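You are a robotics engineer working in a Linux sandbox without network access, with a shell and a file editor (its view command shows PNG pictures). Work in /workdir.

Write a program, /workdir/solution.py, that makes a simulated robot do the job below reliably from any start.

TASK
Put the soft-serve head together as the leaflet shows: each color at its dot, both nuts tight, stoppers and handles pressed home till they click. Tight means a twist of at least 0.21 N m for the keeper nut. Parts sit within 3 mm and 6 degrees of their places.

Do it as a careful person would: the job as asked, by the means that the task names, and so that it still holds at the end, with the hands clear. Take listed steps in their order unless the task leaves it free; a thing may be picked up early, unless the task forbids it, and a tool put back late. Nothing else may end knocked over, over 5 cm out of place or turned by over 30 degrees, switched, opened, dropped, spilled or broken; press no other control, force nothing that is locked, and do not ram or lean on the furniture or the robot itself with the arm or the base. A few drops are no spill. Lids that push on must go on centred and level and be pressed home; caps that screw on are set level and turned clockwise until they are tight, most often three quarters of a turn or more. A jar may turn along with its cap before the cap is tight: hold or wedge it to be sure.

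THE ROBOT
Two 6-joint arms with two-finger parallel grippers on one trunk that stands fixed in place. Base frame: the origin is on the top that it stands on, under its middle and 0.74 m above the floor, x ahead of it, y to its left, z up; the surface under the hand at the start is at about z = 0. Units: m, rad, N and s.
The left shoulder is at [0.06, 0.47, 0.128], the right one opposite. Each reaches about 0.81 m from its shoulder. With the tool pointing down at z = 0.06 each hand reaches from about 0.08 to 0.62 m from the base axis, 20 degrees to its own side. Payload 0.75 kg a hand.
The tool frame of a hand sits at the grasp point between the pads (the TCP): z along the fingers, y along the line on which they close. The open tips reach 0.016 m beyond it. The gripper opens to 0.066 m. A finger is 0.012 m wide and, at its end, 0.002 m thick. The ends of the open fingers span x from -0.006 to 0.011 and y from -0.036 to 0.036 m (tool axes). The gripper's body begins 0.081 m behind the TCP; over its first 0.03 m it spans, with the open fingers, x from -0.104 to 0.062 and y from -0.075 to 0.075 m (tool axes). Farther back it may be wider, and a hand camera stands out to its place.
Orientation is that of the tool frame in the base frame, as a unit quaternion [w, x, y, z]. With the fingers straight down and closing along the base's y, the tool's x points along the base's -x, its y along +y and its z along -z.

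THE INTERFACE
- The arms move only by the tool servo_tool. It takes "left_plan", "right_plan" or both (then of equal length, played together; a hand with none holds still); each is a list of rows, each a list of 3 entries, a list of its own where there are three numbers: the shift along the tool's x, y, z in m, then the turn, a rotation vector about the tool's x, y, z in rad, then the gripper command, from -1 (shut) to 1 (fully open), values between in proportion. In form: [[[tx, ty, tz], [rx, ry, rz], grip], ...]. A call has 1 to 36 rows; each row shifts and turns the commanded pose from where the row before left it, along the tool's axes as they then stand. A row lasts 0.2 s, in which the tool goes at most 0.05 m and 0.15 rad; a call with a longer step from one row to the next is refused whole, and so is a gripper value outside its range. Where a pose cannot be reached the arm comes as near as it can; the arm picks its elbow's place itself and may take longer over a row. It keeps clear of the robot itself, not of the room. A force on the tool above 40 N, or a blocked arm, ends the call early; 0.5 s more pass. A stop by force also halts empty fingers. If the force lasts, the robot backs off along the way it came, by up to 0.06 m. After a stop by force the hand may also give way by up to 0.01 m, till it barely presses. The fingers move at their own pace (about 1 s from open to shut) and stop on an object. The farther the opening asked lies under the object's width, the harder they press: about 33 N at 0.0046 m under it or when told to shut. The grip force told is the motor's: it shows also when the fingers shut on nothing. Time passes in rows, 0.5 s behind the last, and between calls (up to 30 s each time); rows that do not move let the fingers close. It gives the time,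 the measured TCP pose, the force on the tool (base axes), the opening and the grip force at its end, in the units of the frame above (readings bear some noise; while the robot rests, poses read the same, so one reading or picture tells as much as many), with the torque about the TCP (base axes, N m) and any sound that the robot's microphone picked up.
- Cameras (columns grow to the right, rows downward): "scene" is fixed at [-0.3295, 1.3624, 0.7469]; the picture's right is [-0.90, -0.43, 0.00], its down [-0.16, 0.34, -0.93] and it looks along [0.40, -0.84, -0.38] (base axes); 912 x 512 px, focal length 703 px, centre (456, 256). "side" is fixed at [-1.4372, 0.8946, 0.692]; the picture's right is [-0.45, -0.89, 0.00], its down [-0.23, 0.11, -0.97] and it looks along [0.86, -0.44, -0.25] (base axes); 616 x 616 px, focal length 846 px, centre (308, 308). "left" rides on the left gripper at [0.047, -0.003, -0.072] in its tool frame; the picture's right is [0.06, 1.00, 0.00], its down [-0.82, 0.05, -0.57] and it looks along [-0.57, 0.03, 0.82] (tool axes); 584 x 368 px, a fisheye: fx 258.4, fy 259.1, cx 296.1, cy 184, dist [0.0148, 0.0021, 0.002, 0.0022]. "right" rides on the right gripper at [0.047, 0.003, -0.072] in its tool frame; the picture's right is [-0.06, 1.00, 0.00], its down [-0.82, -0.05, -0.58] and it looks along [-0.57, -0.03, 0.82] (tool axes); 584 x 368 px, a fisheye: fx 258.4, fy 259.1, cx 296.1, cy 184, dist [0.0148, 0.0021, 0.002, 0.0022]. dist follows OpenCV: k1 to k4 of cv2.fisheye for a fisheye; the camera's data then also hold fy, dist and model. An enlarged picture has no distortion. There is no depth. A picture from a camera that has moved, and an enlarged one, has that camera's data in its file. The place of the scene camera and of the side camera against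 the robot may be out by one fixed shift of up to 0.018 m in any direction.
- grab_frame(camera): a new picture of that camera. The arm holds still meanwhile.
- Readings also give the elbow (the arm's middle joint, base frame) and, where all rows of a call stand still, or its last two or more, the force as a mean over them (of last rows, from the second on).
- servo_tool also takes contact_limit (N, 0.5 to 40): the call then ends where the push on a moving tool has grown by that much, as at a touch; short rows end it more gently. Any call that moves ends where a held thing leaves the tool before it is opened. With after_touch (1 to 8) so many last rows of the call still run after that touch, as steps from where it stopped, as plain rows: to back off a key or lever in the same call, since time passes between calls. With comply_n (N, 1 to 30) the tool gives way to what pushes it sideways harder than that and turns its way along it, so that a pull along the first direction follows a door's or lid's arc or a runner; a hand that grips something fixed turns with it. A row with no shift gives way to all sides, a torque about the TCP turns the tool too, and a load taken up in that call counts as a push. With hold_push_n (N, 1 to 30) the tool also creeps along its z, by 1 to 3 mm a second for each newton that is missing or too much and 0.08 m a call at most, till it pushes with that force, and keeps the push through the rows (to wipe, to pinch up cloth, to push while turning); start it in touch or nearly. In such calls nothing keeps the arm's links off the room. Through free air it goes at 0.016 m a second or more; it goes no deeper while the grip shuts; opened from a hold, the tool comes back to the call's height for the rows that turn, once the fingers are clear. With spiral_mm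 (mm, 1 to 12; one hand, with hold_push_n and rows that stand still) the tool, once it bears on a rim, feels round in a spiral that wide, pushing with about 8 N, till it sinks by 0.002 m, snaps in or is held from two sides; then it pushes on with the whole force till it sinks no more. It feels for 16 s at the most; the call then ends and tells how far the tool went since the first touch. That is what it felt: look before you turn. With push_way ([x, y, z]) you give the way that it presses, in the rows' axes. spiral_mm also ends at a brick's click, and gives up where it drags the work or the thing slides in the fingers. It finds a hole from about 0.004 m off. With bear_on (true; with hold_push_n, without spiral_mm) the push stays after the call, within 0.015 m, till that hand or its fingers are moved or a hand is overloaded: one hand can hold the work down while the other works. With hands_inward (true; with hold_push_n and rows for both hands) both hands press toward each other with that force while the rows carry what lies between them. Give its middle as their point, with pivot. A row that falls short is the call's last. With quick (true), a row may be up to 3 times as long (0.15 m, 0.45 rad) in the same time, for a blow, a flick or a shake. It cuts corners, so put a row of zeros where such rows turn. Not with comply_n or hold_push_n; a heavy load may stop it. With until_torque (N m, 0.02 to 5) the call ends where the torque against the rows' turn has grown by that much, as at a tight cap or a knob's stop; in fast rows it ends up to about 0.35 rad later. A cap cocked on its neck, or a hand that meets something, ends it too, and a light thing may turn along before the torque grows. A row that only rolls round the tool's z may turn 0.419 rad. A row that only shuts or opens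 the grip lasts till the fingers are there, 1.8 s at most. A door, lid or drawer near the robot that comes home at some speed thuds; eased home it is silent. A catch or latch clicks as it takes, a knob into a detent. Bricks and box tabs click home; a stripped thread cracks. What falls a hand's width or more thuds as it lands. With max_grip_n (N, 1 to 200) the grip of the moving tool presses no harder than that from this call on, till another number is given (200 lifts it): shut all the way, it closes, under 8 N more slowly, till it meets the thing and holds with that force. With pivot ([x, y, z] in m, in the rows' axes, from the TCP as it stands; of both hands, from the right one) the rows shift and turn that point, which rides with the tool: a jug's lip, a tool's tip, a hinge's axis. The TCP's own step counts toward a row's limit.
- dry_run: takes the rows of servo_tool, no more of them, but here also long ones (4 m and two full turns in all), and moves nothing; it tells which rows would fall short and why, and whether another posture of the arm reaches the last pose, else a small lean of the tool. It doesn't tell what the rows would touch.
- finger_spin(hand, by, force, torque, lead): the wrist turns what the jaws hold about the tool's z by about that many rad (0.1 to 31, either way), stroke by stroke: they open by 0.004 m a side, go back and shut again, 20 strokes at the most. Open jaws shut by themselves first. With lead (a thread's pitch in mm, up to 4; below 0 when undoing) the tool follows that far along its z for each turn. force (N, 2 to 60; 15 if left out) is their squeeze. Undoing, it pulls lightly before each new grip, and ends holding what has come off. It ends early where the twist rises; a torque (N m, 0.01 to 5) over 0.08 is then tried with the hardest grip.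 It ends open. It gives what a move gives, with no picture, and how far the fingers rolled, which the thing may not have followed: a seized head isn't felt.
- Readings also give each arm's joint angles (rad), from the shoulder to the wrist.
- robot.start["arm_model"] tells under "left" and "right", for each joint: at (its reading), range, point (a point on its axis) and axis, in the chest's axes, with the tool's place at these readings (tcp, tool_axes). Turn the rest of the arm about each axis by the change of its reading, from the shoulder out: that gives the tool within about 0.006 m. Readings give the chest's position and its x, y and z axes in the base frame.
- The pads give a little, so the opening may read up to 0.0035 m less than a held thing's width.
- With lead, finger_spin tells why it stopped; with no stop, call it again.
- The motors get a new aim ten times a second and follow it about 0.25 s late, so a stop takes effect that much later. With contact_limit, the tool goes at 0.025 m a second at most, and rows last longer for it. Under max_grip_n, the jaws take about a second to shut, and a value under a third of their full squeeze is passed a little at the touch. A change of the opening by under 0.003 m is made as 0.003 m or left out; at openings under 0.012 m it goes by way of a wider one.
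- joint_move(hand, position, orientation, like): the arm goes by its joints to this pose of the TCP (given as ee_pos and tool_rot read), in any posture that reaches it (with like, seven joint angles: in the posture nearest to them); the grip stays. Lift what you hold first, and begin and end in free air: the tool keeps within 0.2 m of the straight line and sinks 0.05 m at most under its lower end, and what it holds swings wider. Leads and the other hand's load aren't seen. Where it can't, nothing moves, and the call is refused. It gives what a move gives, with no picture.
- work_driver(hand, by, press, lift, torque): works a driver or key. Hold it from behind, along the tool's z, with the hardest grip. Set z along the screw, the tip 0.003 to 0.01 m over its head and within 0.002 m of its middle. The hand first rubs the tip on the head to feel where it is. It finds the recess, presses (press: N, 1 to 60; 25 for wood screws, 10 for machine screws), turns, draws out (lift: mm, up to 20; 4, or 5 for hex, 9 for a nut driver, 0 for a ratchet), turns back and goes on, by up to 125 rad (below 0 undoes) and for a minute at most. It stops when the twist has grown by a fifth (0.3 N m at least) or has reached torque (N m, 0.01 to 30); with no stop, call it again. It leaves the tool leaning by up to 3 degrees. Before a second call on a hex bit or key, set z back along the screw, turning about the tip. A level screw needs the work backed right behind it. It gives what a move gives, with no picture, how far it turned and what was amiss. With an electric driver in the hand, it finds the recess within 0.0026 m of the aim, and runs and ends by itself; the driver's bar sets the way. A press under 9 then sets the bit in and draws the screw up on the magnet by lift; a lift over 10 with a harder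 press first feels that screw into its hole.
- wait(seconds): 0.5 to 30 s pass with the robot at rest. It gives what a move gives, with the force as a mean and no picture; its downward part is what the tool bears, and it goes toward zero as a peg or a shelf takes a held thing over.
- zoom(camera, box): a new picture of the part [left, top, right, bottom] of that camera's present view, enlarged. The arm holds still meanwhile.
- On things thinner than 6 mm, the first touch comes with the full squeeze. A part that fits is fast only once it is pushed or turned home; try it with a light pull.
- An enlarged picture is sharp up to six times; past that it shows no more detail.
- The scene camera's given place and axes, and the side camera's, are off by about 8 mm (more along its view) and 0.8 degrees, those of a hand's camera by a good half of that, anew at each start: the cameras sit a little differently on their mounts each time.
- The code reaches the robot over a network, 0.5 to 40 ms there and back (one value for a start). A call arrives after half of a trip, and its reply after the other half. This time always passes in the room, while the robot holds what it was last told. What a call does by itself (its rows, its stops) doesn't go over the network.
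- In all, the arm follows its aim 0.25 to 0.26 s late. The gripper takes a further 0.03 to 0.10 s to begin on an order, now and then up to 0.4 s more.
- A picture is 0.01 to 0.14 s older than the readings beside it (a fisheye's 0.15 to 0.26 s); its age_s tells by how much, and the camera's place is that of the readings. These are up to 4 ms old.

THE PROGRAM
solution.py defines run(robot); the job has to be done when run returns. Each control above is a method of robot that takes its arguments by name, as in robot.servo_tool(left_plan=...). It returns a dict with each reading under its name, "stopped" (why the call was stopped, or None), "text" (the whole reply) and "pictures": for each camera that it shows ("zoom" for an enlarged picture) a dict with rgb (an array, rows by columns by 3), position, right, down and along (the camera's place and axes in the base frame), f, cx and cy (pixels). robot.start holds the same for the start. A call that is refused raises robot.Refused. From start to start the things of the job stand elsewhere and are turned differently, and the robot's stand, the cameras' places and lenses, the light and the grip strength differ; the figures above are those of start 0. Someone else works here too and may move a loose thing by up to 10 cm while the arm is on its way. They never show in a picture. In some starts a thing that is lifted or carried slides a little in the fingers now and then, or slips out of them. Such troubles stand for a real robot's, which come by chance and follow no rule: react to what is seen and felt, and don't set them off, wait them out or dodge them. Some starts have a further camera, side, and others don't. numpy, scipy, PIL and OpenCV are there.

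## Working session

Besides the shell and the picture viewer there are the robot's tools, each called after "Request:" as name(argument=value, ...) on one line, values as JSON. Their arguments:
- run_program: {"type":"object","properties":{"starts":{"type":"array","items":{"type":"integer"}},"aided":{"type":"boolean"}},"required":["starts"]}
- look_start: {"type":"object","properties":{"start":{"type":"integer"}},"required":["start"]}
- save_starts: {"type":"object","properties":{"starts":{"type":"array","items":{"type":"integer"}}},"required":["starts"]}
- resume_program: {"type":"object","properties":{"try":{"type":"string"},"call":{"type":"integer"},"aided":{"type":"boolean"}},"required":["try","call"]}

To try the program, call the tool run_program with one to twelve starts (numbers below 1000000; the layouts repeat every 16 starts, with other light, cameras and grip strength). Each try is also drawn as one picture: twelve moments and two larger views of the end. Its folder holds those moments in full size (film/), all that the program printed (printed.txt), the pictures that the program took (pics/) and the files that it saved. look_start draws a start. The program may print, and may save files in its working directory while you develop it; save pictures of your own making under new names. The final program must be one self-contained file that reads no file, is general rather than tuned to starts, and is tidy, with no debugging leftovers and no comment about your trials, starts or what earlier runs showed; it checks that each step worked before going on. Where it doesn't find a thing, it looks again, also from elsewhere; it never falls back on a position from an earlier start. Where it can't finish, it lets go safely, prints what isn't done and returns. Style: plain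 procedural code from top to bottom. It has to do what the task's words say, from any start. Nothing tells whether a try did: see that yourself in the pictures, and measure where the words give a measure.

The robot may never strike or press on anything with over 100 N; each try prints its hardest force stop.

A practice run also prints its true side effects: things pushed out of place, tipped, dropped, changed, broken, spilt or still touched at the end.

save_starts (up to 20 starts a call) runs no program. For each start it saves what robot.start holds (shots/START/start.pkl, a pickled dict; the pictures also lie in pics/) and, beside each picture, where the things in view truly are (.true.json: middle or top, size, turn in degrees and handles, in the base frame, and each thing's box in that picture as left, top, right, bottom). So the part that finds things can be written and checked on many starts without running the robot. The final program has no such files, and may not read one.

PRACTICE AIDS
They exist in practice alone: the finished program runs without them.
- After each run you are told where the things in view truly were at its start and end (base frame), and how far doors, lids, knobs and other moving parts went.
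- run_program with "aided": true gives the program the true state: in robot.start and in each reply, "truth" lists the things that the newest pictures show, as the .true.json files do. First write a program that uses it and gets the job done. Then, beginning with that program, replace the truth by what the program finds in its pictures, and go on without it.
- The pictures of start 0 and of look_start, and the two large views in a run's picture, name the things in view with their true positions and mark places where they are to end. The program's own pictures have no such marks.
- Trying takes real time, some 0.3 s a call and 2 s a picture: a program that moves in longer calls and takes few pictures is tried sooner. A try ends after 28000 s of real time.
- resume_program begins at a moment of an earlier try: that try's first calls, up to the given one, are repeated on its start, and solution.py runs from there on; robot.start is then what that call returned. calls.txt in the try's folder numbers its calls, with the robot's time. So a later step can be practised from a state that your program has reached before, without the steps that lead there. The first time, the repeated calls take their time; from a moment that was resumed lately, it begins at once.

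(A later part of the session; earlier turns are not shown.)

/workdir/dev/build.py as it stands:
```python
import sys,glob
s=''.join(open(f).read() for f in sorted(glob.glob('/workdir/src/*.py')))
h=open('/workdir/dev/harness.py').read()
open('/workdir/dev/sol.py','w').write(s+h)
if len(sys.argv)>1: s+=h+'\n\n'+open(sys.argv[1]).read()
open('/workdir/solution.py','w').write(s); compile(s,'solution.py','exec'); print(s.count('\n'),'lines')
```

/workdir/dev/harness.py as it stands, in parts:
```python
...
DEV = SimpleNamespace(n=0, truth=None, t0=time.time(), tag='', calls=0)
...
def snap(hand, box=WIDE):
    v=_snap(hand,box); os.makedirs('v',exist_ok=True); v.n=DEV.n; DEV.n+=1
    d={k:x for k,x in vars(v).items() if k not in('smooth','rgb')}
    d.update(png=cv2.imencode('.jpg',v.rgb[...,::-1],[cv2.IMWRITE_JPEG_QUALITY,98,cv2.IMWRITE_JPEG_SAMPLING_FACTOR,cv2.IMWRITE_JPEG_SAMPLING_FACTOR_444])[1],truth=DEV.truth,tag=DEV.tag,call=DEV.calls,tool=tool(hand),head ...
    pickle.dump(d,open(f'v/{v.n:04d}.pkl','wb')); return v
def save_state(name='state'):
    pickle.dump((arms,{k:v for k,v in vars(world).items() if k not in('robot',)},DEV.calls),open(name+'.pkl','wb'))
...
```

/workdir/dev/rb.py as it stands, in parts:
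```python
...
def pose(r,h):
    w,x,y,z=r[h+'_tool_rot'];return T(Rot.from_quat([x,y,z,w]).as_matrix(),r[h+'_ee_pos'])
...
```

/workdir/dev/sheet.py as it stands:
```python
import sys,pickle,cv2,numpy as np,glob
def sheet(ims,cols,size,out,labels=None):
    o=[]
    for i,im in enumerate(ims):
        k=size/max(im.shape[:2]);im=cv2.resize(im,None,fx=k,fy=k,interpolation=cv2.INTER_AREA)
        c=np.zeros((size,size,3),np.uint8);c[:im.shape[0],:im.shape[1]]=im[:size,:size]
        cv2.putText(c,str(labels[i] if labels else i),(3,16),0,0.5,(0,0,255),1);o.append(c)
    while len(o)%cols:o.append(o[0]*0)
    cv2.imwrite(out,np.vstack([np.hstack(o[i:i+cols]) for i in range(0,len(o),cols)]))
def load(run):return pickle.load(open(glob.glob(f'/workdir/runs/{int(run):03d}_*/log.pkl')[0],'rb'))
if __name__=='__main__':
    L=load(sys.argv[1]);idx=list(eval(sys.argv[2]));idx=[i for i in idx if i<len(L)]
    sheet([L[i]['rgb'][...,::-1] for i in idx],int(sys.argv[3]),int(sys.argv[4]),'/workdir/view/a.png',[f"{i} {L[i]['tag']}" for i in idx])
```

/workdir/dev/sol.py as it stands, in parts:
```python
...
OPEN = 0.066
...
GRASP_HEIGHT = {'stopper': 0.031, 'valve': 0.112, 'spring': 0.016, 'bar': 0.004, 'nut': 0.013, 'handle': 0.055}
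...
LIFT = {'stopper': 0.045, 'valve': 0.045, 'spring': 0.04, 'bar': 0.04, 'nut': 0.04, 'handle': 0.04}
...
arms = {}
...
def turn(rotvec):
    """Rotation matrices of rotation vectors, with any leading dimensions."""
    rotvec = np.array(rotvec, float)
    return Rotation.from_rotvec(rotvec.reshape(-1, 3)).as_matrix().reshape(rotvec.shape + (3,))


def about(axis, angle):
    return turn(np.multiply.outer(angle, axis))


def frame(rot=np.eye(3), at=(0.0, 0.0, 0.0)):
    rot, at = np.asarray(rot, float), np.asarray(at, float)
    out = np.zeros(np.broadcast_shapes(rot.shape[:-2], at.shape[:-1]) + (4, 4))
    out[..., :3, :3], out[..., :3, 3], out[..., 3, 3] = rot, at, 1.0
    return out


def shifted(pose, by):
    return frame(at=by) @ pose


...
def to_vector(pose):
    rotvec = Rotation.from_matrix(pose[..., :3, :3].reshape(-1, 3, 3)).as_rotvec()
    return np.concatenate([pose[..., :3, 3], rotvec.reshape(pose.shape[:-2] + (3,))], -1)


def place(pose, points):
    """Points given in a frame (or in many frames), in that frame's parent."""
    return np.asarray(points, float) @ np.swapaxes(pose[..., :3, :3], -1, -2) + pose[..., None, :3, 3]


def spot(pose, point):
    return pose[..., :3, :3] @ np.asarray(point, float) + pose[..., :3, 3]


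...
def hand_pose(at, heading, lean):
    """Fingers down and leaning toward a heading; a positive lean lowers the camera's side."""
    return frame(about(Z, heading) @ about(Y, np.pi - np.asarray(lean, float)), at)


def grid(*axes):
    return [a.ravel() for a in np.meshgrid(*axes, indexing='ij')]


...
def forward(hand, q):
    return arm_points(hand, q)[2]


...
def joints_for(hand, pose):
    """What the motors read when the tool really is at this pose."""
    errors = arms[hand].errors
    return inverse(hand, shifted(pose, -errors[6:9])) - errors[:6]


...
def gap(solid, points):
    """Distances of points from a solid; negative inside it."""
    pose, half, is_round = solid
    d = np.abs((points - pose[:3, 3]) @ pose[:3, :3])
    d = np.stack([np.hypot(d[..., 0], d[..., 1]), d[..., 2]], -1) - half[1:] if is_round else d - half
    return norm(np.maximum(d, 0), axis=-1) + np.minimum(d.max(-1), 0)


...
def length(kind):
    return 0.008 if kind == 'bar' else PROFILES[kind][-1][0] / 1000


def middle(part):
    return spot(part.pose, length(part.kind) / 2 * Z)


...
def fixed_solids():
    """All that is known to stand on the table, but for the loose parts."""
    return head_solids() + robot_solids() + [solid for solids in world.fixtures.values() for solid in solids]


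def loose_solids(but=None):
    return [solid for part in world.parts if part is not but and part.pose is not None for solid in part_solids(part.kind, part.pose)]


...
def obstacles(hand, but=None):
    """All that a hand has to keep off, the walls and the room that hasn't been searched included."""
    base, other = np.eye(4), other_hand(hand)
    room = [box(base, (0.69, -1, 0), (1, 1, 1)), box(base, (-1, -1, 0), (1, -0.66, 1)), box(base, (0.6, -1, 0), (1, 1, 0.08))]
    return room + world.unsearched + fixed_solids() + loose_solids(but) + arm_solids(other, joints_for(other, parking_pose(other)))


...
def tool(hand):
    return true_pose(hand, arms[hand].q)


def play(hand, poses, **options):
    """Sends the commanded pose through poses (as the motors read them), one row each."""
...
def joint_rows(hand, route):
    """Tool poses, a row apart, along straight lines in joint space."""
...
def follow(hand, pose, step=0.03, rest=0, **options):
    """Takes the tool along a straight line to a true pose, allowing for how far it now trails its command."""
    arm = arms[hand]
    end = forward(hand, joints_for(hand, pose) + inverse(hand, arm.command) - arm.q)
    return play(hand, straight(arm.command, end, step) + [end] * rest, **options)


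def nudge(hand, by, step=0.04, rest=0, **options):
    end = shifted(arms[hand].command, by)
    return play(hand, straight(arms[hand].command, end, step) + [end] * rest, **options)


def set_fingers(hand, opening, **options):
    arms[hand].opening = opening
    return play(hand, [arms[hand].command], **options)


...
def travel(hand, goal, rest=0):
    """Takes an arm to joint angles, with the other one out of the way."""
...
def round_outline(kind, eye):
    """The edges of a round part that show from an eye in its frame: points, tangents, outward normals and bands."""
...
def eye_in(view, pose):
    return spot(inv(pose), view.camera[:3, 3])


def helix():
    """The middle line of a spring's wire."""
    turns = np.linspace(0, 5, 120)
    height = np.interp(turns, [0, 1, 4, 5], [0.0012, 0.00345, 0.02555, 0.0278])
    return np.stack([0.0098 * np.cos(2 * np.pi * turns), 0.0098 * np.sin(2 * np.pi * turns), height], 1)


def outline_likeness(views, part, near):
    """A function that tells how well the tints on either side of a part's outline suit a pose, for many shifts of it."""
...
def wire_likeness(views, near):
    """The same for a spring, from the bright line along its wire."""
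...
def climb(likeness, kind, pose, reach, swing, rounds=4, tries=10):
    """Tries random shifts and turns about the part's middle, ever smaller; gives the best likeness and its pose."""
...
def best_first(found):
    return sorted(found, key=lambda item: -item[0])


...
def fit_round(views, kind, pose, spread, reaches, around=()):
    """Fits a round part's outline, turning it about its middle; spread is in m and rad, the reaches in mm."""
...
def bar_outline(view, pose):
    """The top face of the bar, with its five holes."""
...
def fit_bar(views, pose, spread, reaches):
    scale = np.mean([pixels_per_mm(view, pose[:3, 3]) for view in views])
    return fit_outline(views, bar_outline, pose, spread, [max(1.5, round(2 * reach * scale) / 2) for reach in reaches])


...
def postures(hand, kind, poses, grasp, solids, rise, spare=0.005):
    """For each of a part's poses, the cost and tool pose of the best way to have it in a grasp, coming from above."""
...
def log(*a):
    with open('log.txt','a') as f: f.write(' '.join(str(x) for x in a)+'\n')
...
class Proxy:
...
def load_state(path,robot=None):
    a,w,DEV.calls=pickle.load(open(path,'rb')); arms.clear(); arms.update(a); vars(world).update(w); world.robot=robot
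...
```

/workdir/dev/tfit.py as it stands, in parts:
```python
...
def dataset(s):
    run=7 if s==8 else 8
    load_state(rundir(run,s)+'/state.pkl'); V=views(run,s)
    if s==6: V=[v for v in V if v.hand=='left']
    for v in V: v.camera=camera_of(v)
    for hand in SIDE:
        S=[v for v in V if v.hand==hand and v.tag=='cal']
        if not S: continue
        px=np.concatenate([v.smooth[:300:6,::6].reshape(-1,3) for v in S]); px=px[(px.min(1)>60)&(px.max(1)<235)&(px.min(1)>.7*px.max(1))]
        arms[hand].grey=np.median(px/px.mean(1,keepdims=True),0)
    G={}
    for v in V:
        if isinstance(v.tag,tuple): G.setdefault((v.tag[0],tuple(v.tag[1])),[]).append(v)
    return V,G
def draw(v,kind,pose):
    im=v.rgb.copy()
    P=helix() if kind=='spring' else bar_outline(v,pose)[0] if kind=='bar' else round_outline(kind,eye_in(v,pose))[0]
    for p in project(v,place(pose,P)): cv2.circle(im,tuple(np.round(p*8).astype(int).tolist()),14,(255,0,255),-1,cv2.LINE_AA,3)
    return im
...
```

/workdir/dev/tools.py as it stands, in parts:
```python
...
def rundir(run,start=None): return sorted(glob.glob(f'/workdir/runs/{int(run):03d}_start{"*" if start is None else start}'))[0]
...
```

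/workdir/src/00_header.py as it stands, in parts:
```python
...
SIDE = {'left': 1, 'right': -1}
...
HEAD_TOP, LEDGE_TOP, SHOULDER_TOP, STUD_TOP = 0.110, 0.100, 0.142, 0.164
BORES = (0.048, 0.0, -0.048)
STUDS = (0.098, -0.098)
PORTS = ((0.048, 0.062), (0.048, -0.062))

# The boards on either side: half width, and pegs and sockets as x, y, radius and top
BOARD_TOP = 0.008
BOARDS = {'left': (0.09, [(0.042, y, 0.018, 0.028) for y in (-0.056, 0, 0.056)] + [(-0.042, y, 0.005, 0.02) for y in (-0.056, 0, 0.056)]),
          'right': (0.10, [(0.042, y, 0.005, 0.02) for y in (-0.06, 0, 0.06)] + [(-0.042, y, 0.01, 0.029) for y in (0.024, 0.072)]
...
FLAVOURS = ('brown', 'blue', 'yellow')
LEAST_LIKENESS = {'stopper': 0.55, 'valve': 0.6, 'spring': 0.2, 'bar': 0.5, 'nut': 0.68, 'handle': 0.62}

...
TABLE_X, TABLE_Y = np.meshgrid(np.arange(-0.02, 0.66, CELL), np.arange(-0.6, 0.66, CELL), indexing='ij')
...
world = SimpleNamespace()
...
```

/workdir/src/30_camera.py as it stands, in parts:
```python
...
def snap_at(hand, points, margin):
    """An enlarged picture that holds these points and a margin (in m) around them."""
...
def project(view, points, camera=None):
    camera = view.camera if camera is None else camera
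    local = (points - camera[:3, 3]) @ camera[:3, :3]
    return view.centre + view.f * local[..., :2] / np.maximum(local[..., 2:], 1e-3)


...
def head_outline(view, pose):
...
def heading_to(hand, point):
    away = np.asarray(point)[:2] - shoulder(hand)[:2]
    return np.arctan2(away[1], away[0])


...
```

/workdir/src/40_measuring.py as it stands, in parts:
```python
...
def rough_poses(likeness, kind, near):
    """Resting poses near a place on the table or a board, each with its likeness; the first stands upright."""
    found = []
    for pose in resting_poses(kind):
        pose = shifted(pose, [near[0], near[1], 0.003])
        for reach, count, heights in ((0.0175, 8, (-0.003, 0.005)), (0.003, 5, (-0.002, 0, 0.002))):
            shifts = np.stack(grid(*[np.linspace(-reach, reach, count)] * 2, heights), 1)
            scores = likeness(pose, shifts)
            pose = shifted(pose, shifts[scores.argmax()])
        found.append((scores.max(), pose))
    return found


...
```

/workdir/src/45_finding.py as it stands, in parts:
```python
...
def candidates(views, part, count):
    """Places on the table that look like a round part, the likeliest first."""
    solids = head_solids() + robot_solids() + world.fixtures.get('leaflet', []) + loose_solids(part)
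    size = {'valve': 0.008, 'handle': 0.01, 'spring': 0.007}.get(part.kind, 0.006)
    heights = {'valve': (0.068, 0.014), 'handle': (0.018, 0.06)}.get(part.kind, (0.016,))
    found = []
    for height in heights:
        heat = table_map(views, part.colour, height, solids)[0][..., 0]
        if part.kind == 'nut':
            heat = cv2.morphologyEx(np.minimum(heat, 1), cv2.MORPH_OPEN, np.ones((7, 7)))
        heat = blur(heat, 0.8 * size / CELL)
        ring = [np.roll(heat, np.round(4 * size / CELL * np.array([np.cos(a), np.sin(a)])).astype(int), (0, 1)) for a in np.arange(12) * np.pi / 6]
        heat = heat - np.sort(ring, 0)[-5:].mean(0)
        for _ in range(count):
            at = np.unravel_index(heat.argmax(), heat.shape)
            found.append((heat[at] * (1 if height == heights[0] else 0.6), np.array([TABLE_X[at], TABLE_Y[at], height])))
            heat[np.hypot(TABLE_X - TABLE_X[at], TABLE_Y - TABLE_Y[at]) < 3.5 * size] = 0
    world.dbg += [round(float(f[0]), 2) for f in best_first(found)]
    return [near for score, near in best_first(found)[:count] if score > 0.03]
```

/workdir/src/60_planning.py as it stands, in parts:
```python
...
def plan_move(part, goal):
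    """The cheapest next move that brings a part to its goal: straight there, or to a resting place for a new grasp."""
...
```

View /workdir/view/a.png

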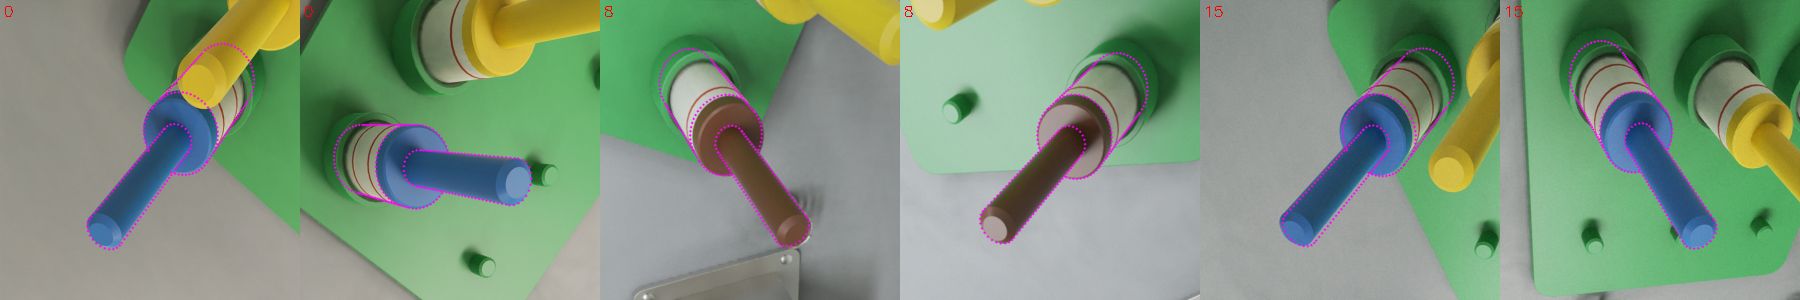

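```bash
cd /workdir; python3 - <<'E'
p='src/40_measuring.py'; s=open(p).read()
s=s.replace("for reach, count, heights in ((0.0175, 8, (-0.003, 0.005)), (0.003, 5, (-0.002, 0, 0.002))):","for reach, count, heights in ((0.0175, 8 if found else 18, (-0.003, 0.005)), (0.003, 5, (-0.002, 0, 0.002))):")
open(p,'w').write(s)
p='src/00_header.py'; s=open(p).read()
s=s.replace("'nut': 0.68, 'handle': 0.62}","'nut': 0.56, 'handle': 0.6}").replace("{'stopper': 0.55, 'valve': 0.6, 'spring': 0.2,","{'stopper': 0.5, 'valve': 0.58, 'spring': 0.23,")
s=s.replace("PORTS = ((0.048, 0.062), (0.048, -0.062))\n","PORTS = ((0.048, 0.062), (0.048, -0.062))\n# For each kind of part: how high its foot is when it is home, and where it first meets what it goes into or onto\nSEAT = {'stopper': 0.08, 'valve': 0.05, 'spring': 0.112, 'bar': SHOULDER_TOP, 'nut': 0.15, 'handle': 0.158}\nMOUTH = {'stopper': LEDGE_TOP, 'valve': HEAD_TOP, 'spring': 0.178, 'bar': 0.178, 'nut': STUD_TOP, 'handle': 0.178}\n")
open(p,'w').write(s)
p='src/45_finding.py'; s=open(p).read()
s=s.replace("        heat = heat - np.sort(ring, 0)[-5:].mean(0)\n","        heat = (heat - np.sort(ring, 0)[-5:].mean(0)) * np.where((TABLE_X < 0.6) & (np.abs(TABLE_Y) < 0.59), 1, 0.3)\n")
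open(p,'w').write(s)
E
cat >> src/60_planning.py <<'E'


def goal_at(kind, x, y):
    """Where a part is to go, given in the head's frame, and which grasps suit that."""
    def liking(grasp):
        along = -grasp.pose[2, 2]
        if abs(grasp.pose[2, 1]) > 0.5 or along < (0.999 if kind == 'nut' else 0.45):
            return np.inf
        return 0.25 * (grasp.pose[2, 0] > 0.05)

    return SimpleNamespace(pose=world.head @ frame(at=(x, y, SEAT[kind])), hands=tuple(SIDE), rise=MOUTH[kind] - SEAT[kind] + 0.015, liking=liking)
E
python3 dev/build.py; cat > dev/tplan.py <<'E'
from tfit import *
def ang(g): return np.degrees(np.arctan2(-g.pose[2,0],-g.pose[2,2])) if abs(g.pose[2,1])<.5 else 999
for s in eval(sys.argv[1]):
    load_state(rundir(11,s)+'/state.pkl'); P=[p for p in world.parts if p.pose is not None]; print('==',s,to_vector(world.head)[[0,1,5]])
    for kind,places in (('stopper',PORTS),('valve',[(0,y) for y in BORES[::-1]]),('spring',[(0,y) for y in BORES[::-1]]),('bar',[(0,0)]),('nut',[(0,y) for y in STUDS]),('handle',[(0,y) for y in BORES])):
        out=[]
        for x,y in places:
            c=[p for p in P if p.kind==kind and not p.home and (kind not in('valve','handle') or p.colour==world.dots[BORES.index(y)])]
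            if not c: continue
            part=c[0]; goal=goal_at(kind,x,y); t0=time.time(); txt=''
            for k in range(4):
                try: m=plan_move(part,goal)
                except Setback as e: txt+=f' FAIL{(middle(part)*1000).round()}'; break
                txt+=f' {m.hand[0]}{ang(m.grasp):.0f}/{np.degrees(np.arccos(-m.tool[2,2])):.0f}:{m.cost:.1f}'
                if m.rest is None: break
                part.pose=m.rest; txt+=f'>({m.rest[0,3]:.2f},{m.rest[1,3]:.2f}{",up" if m.rest[2,2]>.9 else ""})'
            part.pose=goal.pose; part.home=True; out.append(txt+f' {time.time()-t0:.0f}s')
        print('  ',kind,' |'.join(out))
E
cd dev; (OMP_NUM_THREADS=1 timeout 560 python3 tplan.py "[0,2,3,4,5]" > /tmp/a.txt 2>&1 &  OMP_NUM_THREADS=1 timeout 560 python3 tplan.py "[6,8,10,13,15]" > /tmp/b.txt 2>&1; wait); cat /tmp/a.txt /tmp/b.txt
```

```text
1333 lines
/workdir/dev/tplan.py:14: RuntimeWarning: invalid value encountered in arccos
  txt+=f' {m.hand[0]}{ang(m.grasp):.0f}/{np.degrees(np.arccos(-m.tool[2,2])):.0f}:{m.cost:.1f}'
== 0 [ 0.3329 -0.0009 -0.0022]
   stopper  r-90/0:10.1>(0.16,-0.03) l90/nan:10.1>(0.52,0.49) l60/30:2.4 5s | r60/30:2.3 1s
   valve  l25/25:0.2 1s | l15/15:0.1 1s | l15/15:0.1 1s
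   spring  l25/24:0.5 1s | l15/15:0.2 1s | l0/0:0.1 1s
   bar  r20/20:0.3 0s
   nut  r0/0:0.8>(0.18,0.00,up) l0/0:0.2 4s | r0/1:0.2 1s
   handle  r60/27:1.5 1s | r60/27:1.8 1s | r-110/24:9.8>(0.31,-0.48) r-90/3:9.5>(0.51,-0.26) r60/27:1.6 4s
== 2 [0.2736 0.0502 0.0012]
   stopper  l-45/45:2.3 2s | r45/45:2.3 1s
   valve  l15/15:0.1 1s | l0/0:0.0 1s | l0/1:0.0 1s
   spring  l15/15:0.4 1s | l0/1:0.1 1s | l0/1:0.1 1s
   bar  r20/20:0.4 0s
   nut  r0/1:0.7>(0.16,-0.04,up) l0/0:0.2 4s | r0/2:0.2 1s
   handle  r35/35:0.4 1s | r45/42:0.9 1s | r52/35:1.0 1s
== 3 [0.322  0.0024 0.0017]
   stopper  r-90/0:3.1>(0.38,-0.47) r45/45:2.1 3s | r45/46:2.5 2s
   valve  l25/25:0.2 1s | l15/15:0.1 1s | l0/0:0.0 1s
   spring  l25/22:0.4 1s | r15/16:0.3 2s | l15/29:0.4 2s
   bar  r10/10:0.2 0s
   nut  r0/0:0.8>(0.16,-0.08,up) l0/0:0.2 4s | r0/0:0.2 1s
   handle  r-110/25:10.4>(0.13,-0.17) r60/29:2.5 3s | r45/41:1.9 1s | r-90/12:9.9>(0.51,-0.53) r45/42:1.0 2s
== 4 [ 0.3306 -0.0003  0.0036]
   stopper  r-90/1:3.4>(0.45,-0.52) r60/30:2.2 3s | r60/33:2.0 1s
   valve  l25/25:0.2 1s | l15/15:0.1 1s | l15/15:0.1 1s
   spring  r-30/30:1.0 2s | l15/13:0.2 1s | l0/1:0.1 1s
   bar  l10/10:0.2 0s
   nut  r-15/16:0.8>(0.16,-0.08,up) l0/0:0.2 6s | r0/3:0.2 1s
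   handle  r110/23:10.0>(0.09,0.11) l45/42:1.6 3s | r-60/26:1.3 1s | r45/42:0.9 1s
== 5 [0.3318 0.1011 0.001 ]
   stopper  r60/30:2.8 2s | r45/46:1.5 1s
   valve  l15/15:0.1 1s | l0/0:0.0 1s | l0/0:0.0 1s
   spring  r35/35:0.6 2s | l15/16:0.3 1s | l0/0:0.1 1s
   bar  l0/0:0.1 0s
   nut  r0/0:0.8>(0.18,-0.02,up) l0/0:0.2 6s | r0/2:1.4>(0.18,0.00,up) l0/0:0.8 6s
   handle  r52/34:1.1 1s | r52/46:1.2 1s | r35/52:1.0 1s
== 6 [0.2791 0.0517 0.0003]
   stopper  r45/45:1.9 1s | r60/30:1.9 1s
   valve  l15/15:0.1 1s | l0/0:0.0 1s | l0/0:0.0 1s
   spring  l60/30:1.8 1s | l0/1:0.1 1s | l15/33:0.4 2s
   bar  l0/0:0.1 0s
   nut  r0/0:0.8>(0.14,-0.08,up) l0/0:0.2 4s | r0/2:0.2 1s
   handle  r35/35:0.4 1s | r25/25:0.2 1s | r15/15:0.1 1s
== 8 [ 0.2797 -0.0466  0.002 ]
   stopper  r90/0:2.4>(0.12,-0.21) r60/30:1.8 2s | r60/30:1.8 1s
   valve  l35/35:0.4 1s | l25/25:0.2 1s
   spring  r-60/30:1.6 1s | r0/1:0.1 1s | l15/15:0.2 1s
   bar  r0/0:0.5 0s
   nut  r0/0:0.7>(0.14,0.02,up) l0/0:0.2 4s
   handle  r60/27:1.6 1s | r45/44:0.9 1s | r45/46:1.1 1s
== 10 [ 0.2745 -0.0506 -0.0028]
   stopper  r60/30:2.0 1s | r999/0:4.0>(0.36,-0.50) r60/30:1.9 2s
   valve  l35/35:0.4 1s | l25/25:0.2 1s | l15/15:0.1 1s
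   spring  r-60/30:1.6 1s | l15/15:0.5 1s | l15/15:0.3 1s
   bar  r0/0:0.1 0s
   nut  r15/16:0.9>(0.14,0.06,up) l0/0:0.2 5s | r0/3:0.2 1s
   handle  r-45/51:1.5 1s | r35/52:0.9 1s | r-110/8:9.7>(0.13,-0.07) r60/29:2.2 3s
== 13 [ 0.3287  0.05   -0.0007]
   stopper  r60/31:1.4 1s | r15/15:0.3 1s
   valve  l15/15:0.1 1s | l15/15:0.1 1s | l0/0:0.0 1s
   spring  l52/39:1.7 1s | l45/45:1.8 1s | l0/1:0.1 1s
   bar  l0/1:0.2 0s
   nut  r0/0:0.8>(0.18,0.02,up) l0/0:0.3 4s | r0/0:0.2 1s
   handle  r-90/6:10.1>(0.13,-0.26) r45/42:0.9 2s | r45/42:1.5 1s | r45/32:0.9 1s
== 15 [0.3315 0.001  0.0034]
   stopper  r90/0:10.3>(0.09,-0.22) l60/30:2.5 3s | r0/1:0.2 1s
   valve  l25/25:0.2 1s | l15/15:0.1 1s | l15/15:0.1 1s
   spring  l52/37:1.5 1s | l15/15:0.4 1s | l0/0:0.1 2s
   bar  FAIL[236.   7.  18.] 0s
   nut  r0/0:0.8>(0.18,0.02,up) l0/0:0.2 5s | r0/0:0.2 1s
   handle  r60/29:2.0 2s | r15/15:0.2 1s | r60/27:1.1 1s
```

```bash
cd /workdir; tail -3 runs/011_start2/calls.txt | cut -c1-200; cat > exp/band.py <<'E'
def run(robot):
    load_state('/workdir/runs/011_start2/state.pkl',Proxy(robot))
    for hand in ('right','left'):
        arm=arms[hand]; s=SIDE[hand]
        for at,lean in (((.27,-.03*s+.05,.24),.75),((.27,.05,.26),0.2),((.25,.25*s,.22),0.0)):
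            P=hand_pose(at,heading_to(hand,at),lean); q=joints_for(hand,P); travel(hand,q,rest=2)
            for amp in (.05,.025):
                L=[]
                for sg in (1,-1):
                    play(hand,joint_rows(hand,[q,q+sg*amp,q])+[forward(hand,q)]); L.append(arm.q-q)
                log(hand,q.round(2),amp,'half band',((L[0]-L[1])*500).round(1),'centre',((L[0]+L[1])*500).round(1))
            # small steps up from the low edge
            for k in range(1,9):
                play(hand,[forward(hand,q-.004*k)]*1); log('    ',-4*k,((arm.q-q)*1000).round(1), arm.force)
                if at[2]!=.24: break
    log(world.reply['text'])
E
python3 dev/build.py exp/band.py
```

```text
128 249.9 s zoom
129 257.9 s servo_tool
130 258.6 s servo_tool
1386 lines
```

Request:
resume_program(try="011_start2", call=130, aided=true)

```text
start 2: the program crashed; ended at 274 s after 13 calls; force stops 0; side effects: none; picture: runs/012_start2/film.png
truly, at the start (base frame, m): chocolate draw valve middle [0.359, 0.222, 0.072], turned -102.0 degrees; return spring middle [0.215, 0.447, 0.015], turned 1.0 degrees; twist draw valve middle [0.382, 0.332, 0.072], turned -102.0 degrees; return spring middle [0.153, 0.201, 0.015], turned -156.0 degrees; vanilla draw valve middle [0.371, 0.277, 0.072], turned -102.0 degrees; return spring middle [0.165, 0.247, 0.015], turned 3.0 degrees; keeper bar middle [0.175, 0.029, 0.018], turned -70.0 degrees; chocolate draw handle middle [0.332, -0.225, 0.042], turned -90.0 degrees; twist draw handle middle [0.239, -0.404, 0.012], turned -94.0 degrees; vanilla draw handle middle [0.291, -0.192, 0.02], turned -133.0 degrees; prime stopper middle [0.085, -0.091, 0.009], turned 43.0 degrees; keeper nut middle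 [0.115, -0.229, 0.01], turned -141.0 degrees; prime stopper middle [0.152, -0.132, 0.009], turned -118.0 degrees; keeper nut middle [0.342, -0.378, 0.01], turned 28.0 degrees; valve board middle [0.329, 0.286, 0.014], turned -102.0 degrees; soft-serve head leaflet middle [0.516, -0.075, 0.133], turned -98.0 degrees
truly, at the end (base frame, m): chocolate draw valve middle [0.359, 0.222, 0.072], turned -102.0 degrees; return spring middle [0.215, 0.447, 0.015], turned 1.0 degrees; twist draw valve middle [0.382, 0.332, 0.072], turned -102.0 degrees; return spring middle [0.153, 0.201, 0.015], turned -156.0 degrees; vanilla draw valve middle [0.371, 0.277, 0.072], turned -102.0 degrees; return spring middle [0.165, 0.247, 0.015], turned 3.0 degrees; keeper bar middle [0.175, 0.029, 0.018], turned -70.0 degrees; chocolate draw handle middle [0.332, -0.225, 0.042], turned -90.0 degrees; twist draw handle middle [0.239, -0.404, 0.012], turned -94.0 degrees; vanilla draw handle middle [0.291, -0.192, 0.02], turned -133.0 degrees; prime stopper middle [0.085, -0.091, 0.009], turned 43.0 degrees; keeper nut middle [0.115, -0.229, 0.01], turned -141.0 degrees; prime stopper middle [0.152, -0.132, 0.009], turned -118.0 degrees; keeper nut middle [0.342, -0.378, 0.01], turned 28.0 degrees; bar rest middle [0.175, 0.029, 0.007], turned -70.0 degrees; soft-serve head leaflet middle [0.516, -0.075, 0.133], turned -98.0 degrees
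Traceback (most recent call last):
  File "solution.py", line 1376, in run
    P=hand_pose(at,heading_to(hand,at),lean); q=joints_for(hand,P); travel(hand,q,rest=2)
                                                                    ~~~~~~^^^^^^^^^^^^^^^
  File "solution.py", line 484, in travel
    raise Setback('no free way for the arm')
<run_path>.Setback: no free way for the arm
```

```bash
cd /workdir; cat $(ls -d runs/* | tail -1)/log.txt | cut -c1-200
```

```text
right [ 1.2   0.33  1.26 -0.01  0.78  0.02] 0.05 half band [-0.3 13.5  7.   2.9  3.9 -0.2] centre [ 3.5 26.9 -0.6 -3.9  8.   2. ]
right [ 1.2   0.33  1.26 -0.01  0.78  0.02] 0.025 half band [ 0.3  1.5  3.7  6.6  3.7 -1. ] centre [ 4.  24.5  3.6 -7.3  7.9  3.2]
     -4 [ 0.6 23.4 -0.7 -6.6  2.3 -2.1] [0.7 3.3 1.6]
     -8 [-4.1 22.7 -2.1 -6.6  1.7 -8. ] [ 0.  -2.  -2.1]
     -12 [ -8.6  22.3 -12.7  -6.2   2.6 -15.2] [-0.9 -0.9 -1.6]
     -16 [-10.6  21.1 -10.9 -18.   -8.  -14.3] [ 0.8  1.  -1.1]
     -20 [-16.   18.2 -13.1 -15.  -11.4 -23.5] [ 1.2  2.7 -1.7]
     -24 [-19.9  16.8 -15.  -22.3 -12.6 -22.5] [ 0.3  1.8 -2.1]
     -28 [-26.3  13.5 -23.  -25.8 -16.9 -30.5] [ 0.7  0.6 -1.5]
     -32 [-27.7  10.2 -27.9 -30.3 -17.7 -32.6] [ 0.4  1.2 -1.1]
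```

```bash
cd /workdir; cat > src/70_handling.py <<'E'


# ---------------------------------------------------------------- taking and holding parts

def extent(kind, pose):
    """Points at the ends of a part."""
    return place(pose, [[0, y, 0.008] for y in (-0.112, 0, 0.112)] if kind == 'bar' else [0 * Z, length(kind) * Z])


def refit(views, part, pose, reach, swing):
    """The score and pose of a part that is known to within a reach (m) and a swing (rad)."""
    if part.kind == 'bar':
        return fit_bar(views, pose, [reach] * 3 + [swing] * 3, (3, 2, 1.2, 0.8, 0.6, 0.5))[::-1]
    near = spot(pose, length(part.kind) / 2 * Z)
    if part.kind == 'spring':
        return climb(wire_likeness(views, near), 'spring', pose, reach, [swing, swing, 2 * swing], rounds=6)
    likeness = outline_likeness(views, part, near)
    around = [solid for solid in fixed_solids() + loose_solids(part) if gap(solid, near) < 0.08]
    shifts = np.stack(grid(*[np.linspace(-2, 2, 9) * reach] * 2, [0]), 1)
    pose = shifted(pose, shifts[likeness(pose, shifts).argmax()])
    pose, share = fit_round(views, part.kind, pose, (reach, swing), (1.5, 1, 0.6, 0.4, 0.3), around)
    return likeness(pose, np.zeros((1, 3)))[0] + 0.4 * share, pose


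def carried_along(old, new, kind):
    """The least shift and turn that take a part from one pose to another, its turn about its own axis apart."""
    if kind == 'bar':
        rot = about(Z, to_vector(new @ inv(old))[5])
    else:
        rot = turn(np.cross(old[:3, 2], new[:3, 2]) * [0, 0, 1])
    at = GRASP_HEIGHT[kind] * Z
    return frame(rot, spot(new, at) - rot @ spot(old, at))


def lower_onto(hand, pose, point=(0, 0, 0), within=0.0007):
    """Comes down on a pose; the last millimetres serve to take out the offset that the joints' friction leaves."""
    for height in (0.007, 0.005, 0.0035, 0.002, 0.001, 0, 0, 0, 0):
        follow(hand, shifted(pose, height * Z), step=0.012)
        miss = spot(tool(hand), point) - spot(pose, point)
        log('   lower', height, (miss * 1000).round(1), arms[hand].force)
        if norm(miss[:2]) < within and miss[2] < 0.0012:
            return


def measure_hold(hand):
    """Measures how the part lies in the fingers, and tells whether it is there."""
    arm, part = arms[hand], arms[hand].part
    pose = tool(hand) @ arm.held
    view = snap_at(hand, extent(part.kind, pose), 0.02)
    near, across = spot(pose, length(part.kind) / 2 * Z), tool(hand)[:3, 1]
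    if part.kind == 'bar':
        pose, score = fit_bar([view], pose, [0.001, 0.004, 0.003, 0.08, 0.03, 0.02], (4, 3, 2, 1.2, 0.8, 0.5, 0.4))
    else:
        likeness = wire_likeness([view], near) if part.kind == 'spring' else outline_likeness([view], part, near)
        pivot, found = frame(at=tool(hand)[:3, 3]), []
        shifts = np.stack(grid(np.linspace(-0.006, 0.006, 13), [0], np.linspace(-0.006, 0.006, 13)), 1) @ tool(hand)[:3, :3].T
        for angle in np.linspace(-0.3, 0.3, 11):
            turned = pivot @ frame(about(across, angle)) @ inv(pivot) @ pose
            scores = likeness(turned, shifts) - 4 * norm(shifts, axis=1) - 0.1 * abs(angle)
            found.append((scores.max(), shifted(turned, shifts[scores.argmax()])))
        pose = best_first(found)[0][1]
        if part.kind == 'spring':
            score, pose = climb(likeness, 'spring', pose, 0.0007, [0.04, 0.04, 0.3], rounds=6)
        else:
            pose, share = fit_round([view], part.kind, pose, (0.002, 0.06), (1.2, 0.8, 0.5, 0.3, 0.2, 0.2))
            score = likeness(pose, np.zeros((1, 3)))[0] + 0.4 * share
    held = inv(tool(hand)) @ pose
    log('   hold', view.n, f'{score:.2f}', 'foot', (held[:3, 3] * 1000).round(1), 'was', (arm.held[:3, 3] * 1000).round(1), 'axis', held[:3, 2], 'was', arm.held[:3, 2], arm.width)
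    DEV.draw(view, part.kind, pose)
    arm.held = held
    return score


def pick(part, move):
    """Takes a part from above, after a last look at where it is."""
    hand, arm = move.hand, arms[move.hand]
    arm.opening = min(move.grasp.width + 0.022, OPEN)
    travel(hand, joints_for(hand, shifted(move.tool, LIFT[part.kind] * Z)), rest=2)
    view = snap_at(hand, extent(part.kind, part.pose), 0.02)
    score, pose = refit([view], part, part.pose, 0.0015, 0.04)
    log('   last look', view.n, f'{score:.2f}', to_vector(pose) - to_vector(part.pose))
    DEV.draw(view, part.kind, pose)
    change = carried_along(part.pose, pose, part.kind)
    arm.opening = move.grasp.width + 0.01
    lower_onto(hand, change @ move.tool, within=0.001)
    set_fingers(hand, 0.0)
    log('   grip', arm.width, world.reply[hand + '_gripper_force'])
    arm.part, arm.held = part, inv(tool(hand)) @ pose @ inv(part.pose) @ move.start
    arm.held[1, 3] -= spot(arm.held, GRASP_HEIGHT[part.kind] * Z)[1]
    part.pose = None
    follow(hand, shifted(tool(hand), (LIFT[part.kind] + 0.008) * Z), step=0.015)
    measure_hold(hand)


def over_goal(hand, goal):
    """Carries the part to just above where it goes in."""
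    arm, part = arms[hand], arms[hand].part
    grasp = SimpleNamespace(pose=inv(arm.held), width=arm.width)
    cost, tools = postures(hand, part.kind, [goal.pose], grasp, obstacles(hand), goal.rise, 0.003)
    log('   goal posture', cost, joints_for(hand, tools[0]))
    travel(hand, joints_for(hand, shifted(tools[0], goal.rise * Z)), rest=2)
    return tools[0]
E
cat >> dev/harness.py <<'E'
def _draw(v,kind,pose):
    im=v.rgb.copy()
    P=helix() if kind=='spring' else bar_outline(v,pose)[0] if kind=='bar' else head_outline(v,pose)[0] if kind=='head' else round_outline(kind,eye_in(v,pose))[0]
    for p in project(v,place(pose,P)): cv2.circle(im,tuple(np.round(np.clip(p,-999,9999)*8).astype(int).tolist()),12,(255,0,255),-1,cv2.LINE_AA,3)
    os.makedirs('d',exist_ok=True); cv2.imwrite(f'd/{v.n:04d}_{kind}.jpg',im[...,::-1])
DEV.draw=_draw
def truth(word,near=None):
    c=[t for t in (DEV.truth or []) if word in t['name']]
    if near is not None: c=sorted(c,key=lambda t:norm(np.array(t['centre'])-near))[:1]
    return [(t['name'],t['centre'],t.get('tilt')) for t in c]
E
cat > dev/dd.py <<'E'
import sys,glob,cv2
from sheet import sheet
d=sorted(glob.glob(f'/workdir/runs/{sys.argv[1]}*' if sys.argv[1]!='-' else '/workdir/runs/*'))[-1]
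fs=sorted(glob.glob(d+'/d/*.jpg')); 
if len(sys.argv)>4: fs=[f for f in fs if int(f.split('/')[-1][:4]) in eval(sys.argv[4])]
sheet([cv2.imread(f) for f in fs],int(sys.argv[2]),int(sys.argv[3]),'/workdir/view/a.png',[f.split('/')[-1][:-4] for f in fs]); print(d,len(fs))
E
cat > exp/s1.py <<'E'
def run(robot):
    load_state('/workdir/runs/011_start2/state.pkl',Proxy(robot))
    part=[p for p in world.parts if p.kind=='stopper'][1]; goal=goal_at('stopper',*PORTS[1])
    move=plan_move(part,goal); hand=move.hand; arm=arms[hand]
    log(hand,move.cost,move.pick,move.end,move.rest)
    pick(part,move)
    T=over_goal(hand,goal)
    measure_hold(hand)
    save_state('over')
    foot=arm.held[:3,3]
    G=T@arm.held; G=frame(turn(np.cross(G[:3,2],Z))@G[:3,:3],goal.pose[:3,3]); T=G@inv(arm.held)
    lower_onto(hand,shifted(T,.022*Z),foot)
    measure_hold(hand); log(truth('stopper',spot(tool(hand),foot)), spot(tool(hand)@arm.held,.02*Z))
    for k in range(12):
        nudge(hand,-.004*Z)
        log(k,(spot(inv(world.head)@tool(hand),foot)*1000).round(1),arm.force,arm.torque)
        if 'click' in world.reply['text']: break
    measure_hold(hand); log(truth('stopper',spot(tool(hand),foot)), spot(tool(hand)@arm.held,.02*Z))
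    set_fingers(hand,.026); nudge(hand,.06*Z,rest=2); DEV.draw(snap(hand,[200,100,400,280]),'stopper',goal.pose); log(truth('stopper'))
E
python3 dev/build.py exp/s1.py
```

```text
1501 lines
```

Request:
resume_program(try="011_start2", call=130, aided=true)

```text
start 2: the program ran to its end; ended at 300 s after 40 calls; force stops 0; side effects: none; picture: runs/013_start2/film.png
truly, at the start (base frame, m): chocolate draw valve middle [0.359, 0.222, 0.072], turned -102.0 degrees; return spring middle [0.215, 0.447, 0.015], turned 1.0 degrees; twist draw valve middle [0.382, 0.332, 0.072], turned -102.0 degrees; return spring middle [0.153, 0.201, 0.015], turned -156.0 degrees; vanilla draw valve middle [0.371, 0.277, 0.072], turned -102.0 degrees; return spring middle [0.165, 0.247, 0.015], turned 3.0 degrees; keeper bar middle [0.175, 0.029, 0.018], turned -70.0 degrees; chocolate draw handle middle [0.332, -0.225, 0.042], turned -90.0 degrees; twist draw handle middle [0.239, -0.404, 0.012], turned -94.0 degrees; vanilla draw handle middle [0.291, -0.192, 0.02], turned -133.0 degrees; prime stopper middle [0.085, -0.091, 0.009], turned 43.0 degrees; keeper nut middle [0.115, -0.229, 0.01], turned -141.0 degrees; prime stopper middle [0.152, -0.132, 0.009], turned -118.0 degrees; keeper nut middle [0.342, -0.378, 0.01], turned 28.0 degrees; valve board middle [0.329, 0.286, 0.014], turned -102.0 degrees; soft-serve head leaflet middle [0.516, -0.075, 0.133], turned -98.0 degrees
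truly, at the end (base frame, m): chocolate draw valve middle [0.359, 0.222, 0.072], turned -102.0 degrees; return spring middle [0.215, 0.447, 0.015], turned 1.0 degrees; twist draw valve middle [0.382, 0.332, 0.072], turned -102.0 degrees; return spring middle [0.153, 0.201, 0.015], turned -156.0 degrees; vanilla draw valve middle [0.371, 0.277, 0.072], turned -102.0 degrees; return spring middle [0.165, 0.247, 0.015], turned 3.0 degrees; keeper bar middle [0.175, 0.029, 0.018], turned -70.0 degrees; chocolate draw handle middle [0.332, -0.225, 0.042], turned -90.0 degrees; twist draw handle middle [0.239, -0.404, 0.012], turned -94.0 degrees; vanilla draw handle middle [0.291, -0.192, 0.02], turned -133.0 degrees; prime stopper middle [0.328, -0.012, 0.1], turned -30.0 degrees; keeper nut middle [0.115, -0.229, 0.01], turned -141.0 degrees; prime stopper middle [0.152, -0.132, 0.009], turned -118.0 degrees; keeper nut middle [0.342, -0.378, 0.01], turned 28.0 degrees; soft-serve head leaflet middle [0.516, -0.075, 0.133], turned -98.0 degrees; bar rest middle [0.175, 0.029, 0.007], turned -70.0 degrees
```

```bash
cd /workdir; cat $(ls -d runs/* | tail -1)/log.txt | cut -c1-260; cd dev; python3 dd.py - 3 500
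```

```text
right 2.26116818547223 1.5194125985450655 0.7417555869271647 None
   last look 0 0.95 [-0.0004  0.0008  0.      0.0035  0.0031  0.0046]
   lower 0.007 [-0.7 -0.4  6.5] [-0.8  0.9  1.6]
   lower 0.005 [-1.5  0.3  5. ] [-0.4 -0.3  1. ]
   lower 0.0035 [ 0.2 -0.   2.7] [-1.3 -0.1  1.7]
   lower 0.002 [ 1.1 -1.7  0.7] [ 2.  -0.6  1.1]
   lower 0.001 [ 1.4 -2.5  0.2] [ 1.7 -1.9  0.2]
   lower 0 [ 0.2 -1.3 -0.8] [ 0.4 -2.4  0.3]
   lower 0 [-0.6  0.3  0.1] [ 0.4 -2.   1.2]
   grip 0.0165 33.2
   hold 1 0.72 foot [25.5 -0.  32.7] was [25.3 -0.  32.5] axis [-0.715   0.0011 -0.6991] was [-0.7084  0.0001 -0.7058] 0.0165
   goal posture [0.7022] [ 0.7757  0.7634  0.9492  0.7581  1.6316 -1.8396]
   hold 2 0.64 foot [25.5 -0.  32.6] was [25.5 -0.  32.7] axis [-0.713   0.0019 -0.7011] was [-0.715   0.0011 -0.6991] 0.0165
   lower 0.007 [ 0.4 -0.4  3.5] [5.5 7.  0.2]
   lower 0.005 [0.  0.2 3.5] [5.7 5.8 0. ]
   lower 0.0035 [0.  0.1 3.7] [5.4 6.  0.2]
   lower 0.002 [-0.5 -0.4  1.7] [6.1 5.8 0.1]
   lower 0.001 [-0.6 -0.2  2.6] [-2.  -0.6 -1.8]
   lower 0 [ 0.2 -0.1  6.7] [-2.7 -3.3 -1.7]
   lower 0 [1.4 1.1 6.1] [1.1 1.5 1.6]
   lower 0 [ 1.6 -0.8  2.1] [-0.4  0.4  0.1]
   lower 0 [ 0.8 -1.1 -2.7] [-3.2 -3.3  0.8]
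   hold 3 0.64 foot [25.5  0.  32.6] was [25.5 -0.  32.6] axis [-0.7127  0.0006 -0.7015] was [-0.713   0.0019 -0.7011] 0.0165
[('prime stopper', [0.329, -0.013, 0.119], 1)] [ 0.3224 -0.0127  0.1193]
0 [ 48.3 -62.3  98.7] [0.1 0.1 2.5] [-0.07  0.07  0.07]
1 [ 48.1 -62.   94.8] [1.3 1.4 1.7] [-0.05  0.07  0.1 ]
2 [ 48.1 -61.7  90.9] [0.6 0.1 1.5] [-0.03  0.05  0.09]
3 [ 48.1 -61.4  87. ] [1.8 0.7 1.8] [-0.04  0.12  0.06]
4 [ 47.9 -61.4  83. ] [0.7 0.4 1. ] [-0.02  0.08  0.04]
5 [ 47.7 -61.4  81. ] [ 1.8 -0.7  7.3] [-0.15  0.13  0.08]
   [call 96 t=293.2] None :: heard: snap
6 [ 47.6 -61.4  80.2] [ 2.5 -0.7 12. ] [-0.25 -0.12  0.07]
7 [ 47.6 -61.3  80.1] [ 2.  -2.  15.3] [-0.33 -0.03  0.15]
8 [ 47.6 -61.3  80.1] [ 1.4 -4.5 17.4] [-0.42  0.04  0.13]
9 [ 47.6 -61.1  80.2] [ 0.1 -6.4 19. ] [-0.43  0.11  0.19]
10 [ 47.6 -61.2  80.1] [-1.7 -7.  23.2] [-0.51  0.1   0.17]
11 [ 47.5 -60.9  80. ] [-1.7 -7.9 25.8] [-0.55  0.16  0.19]
   hold 4 0.38 foot [25.9  0.3 32.2] was [25.5  0.  32.6] axis [-0.7416 -0.0065 -0.6708] was [-0.7127  0.0006 -0.7015] 0.0165
[('prime stopper', [0.328, -0.012, 0.1], 0)] [ 0.3211 -0.0109  0.1001]
[('prime stopper', [0.328, -0.012, 0.1], 0), ('prime stopper', [0.152, -0.132, 0.009], 90)]
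/workdir/runs/013_start2 6
```

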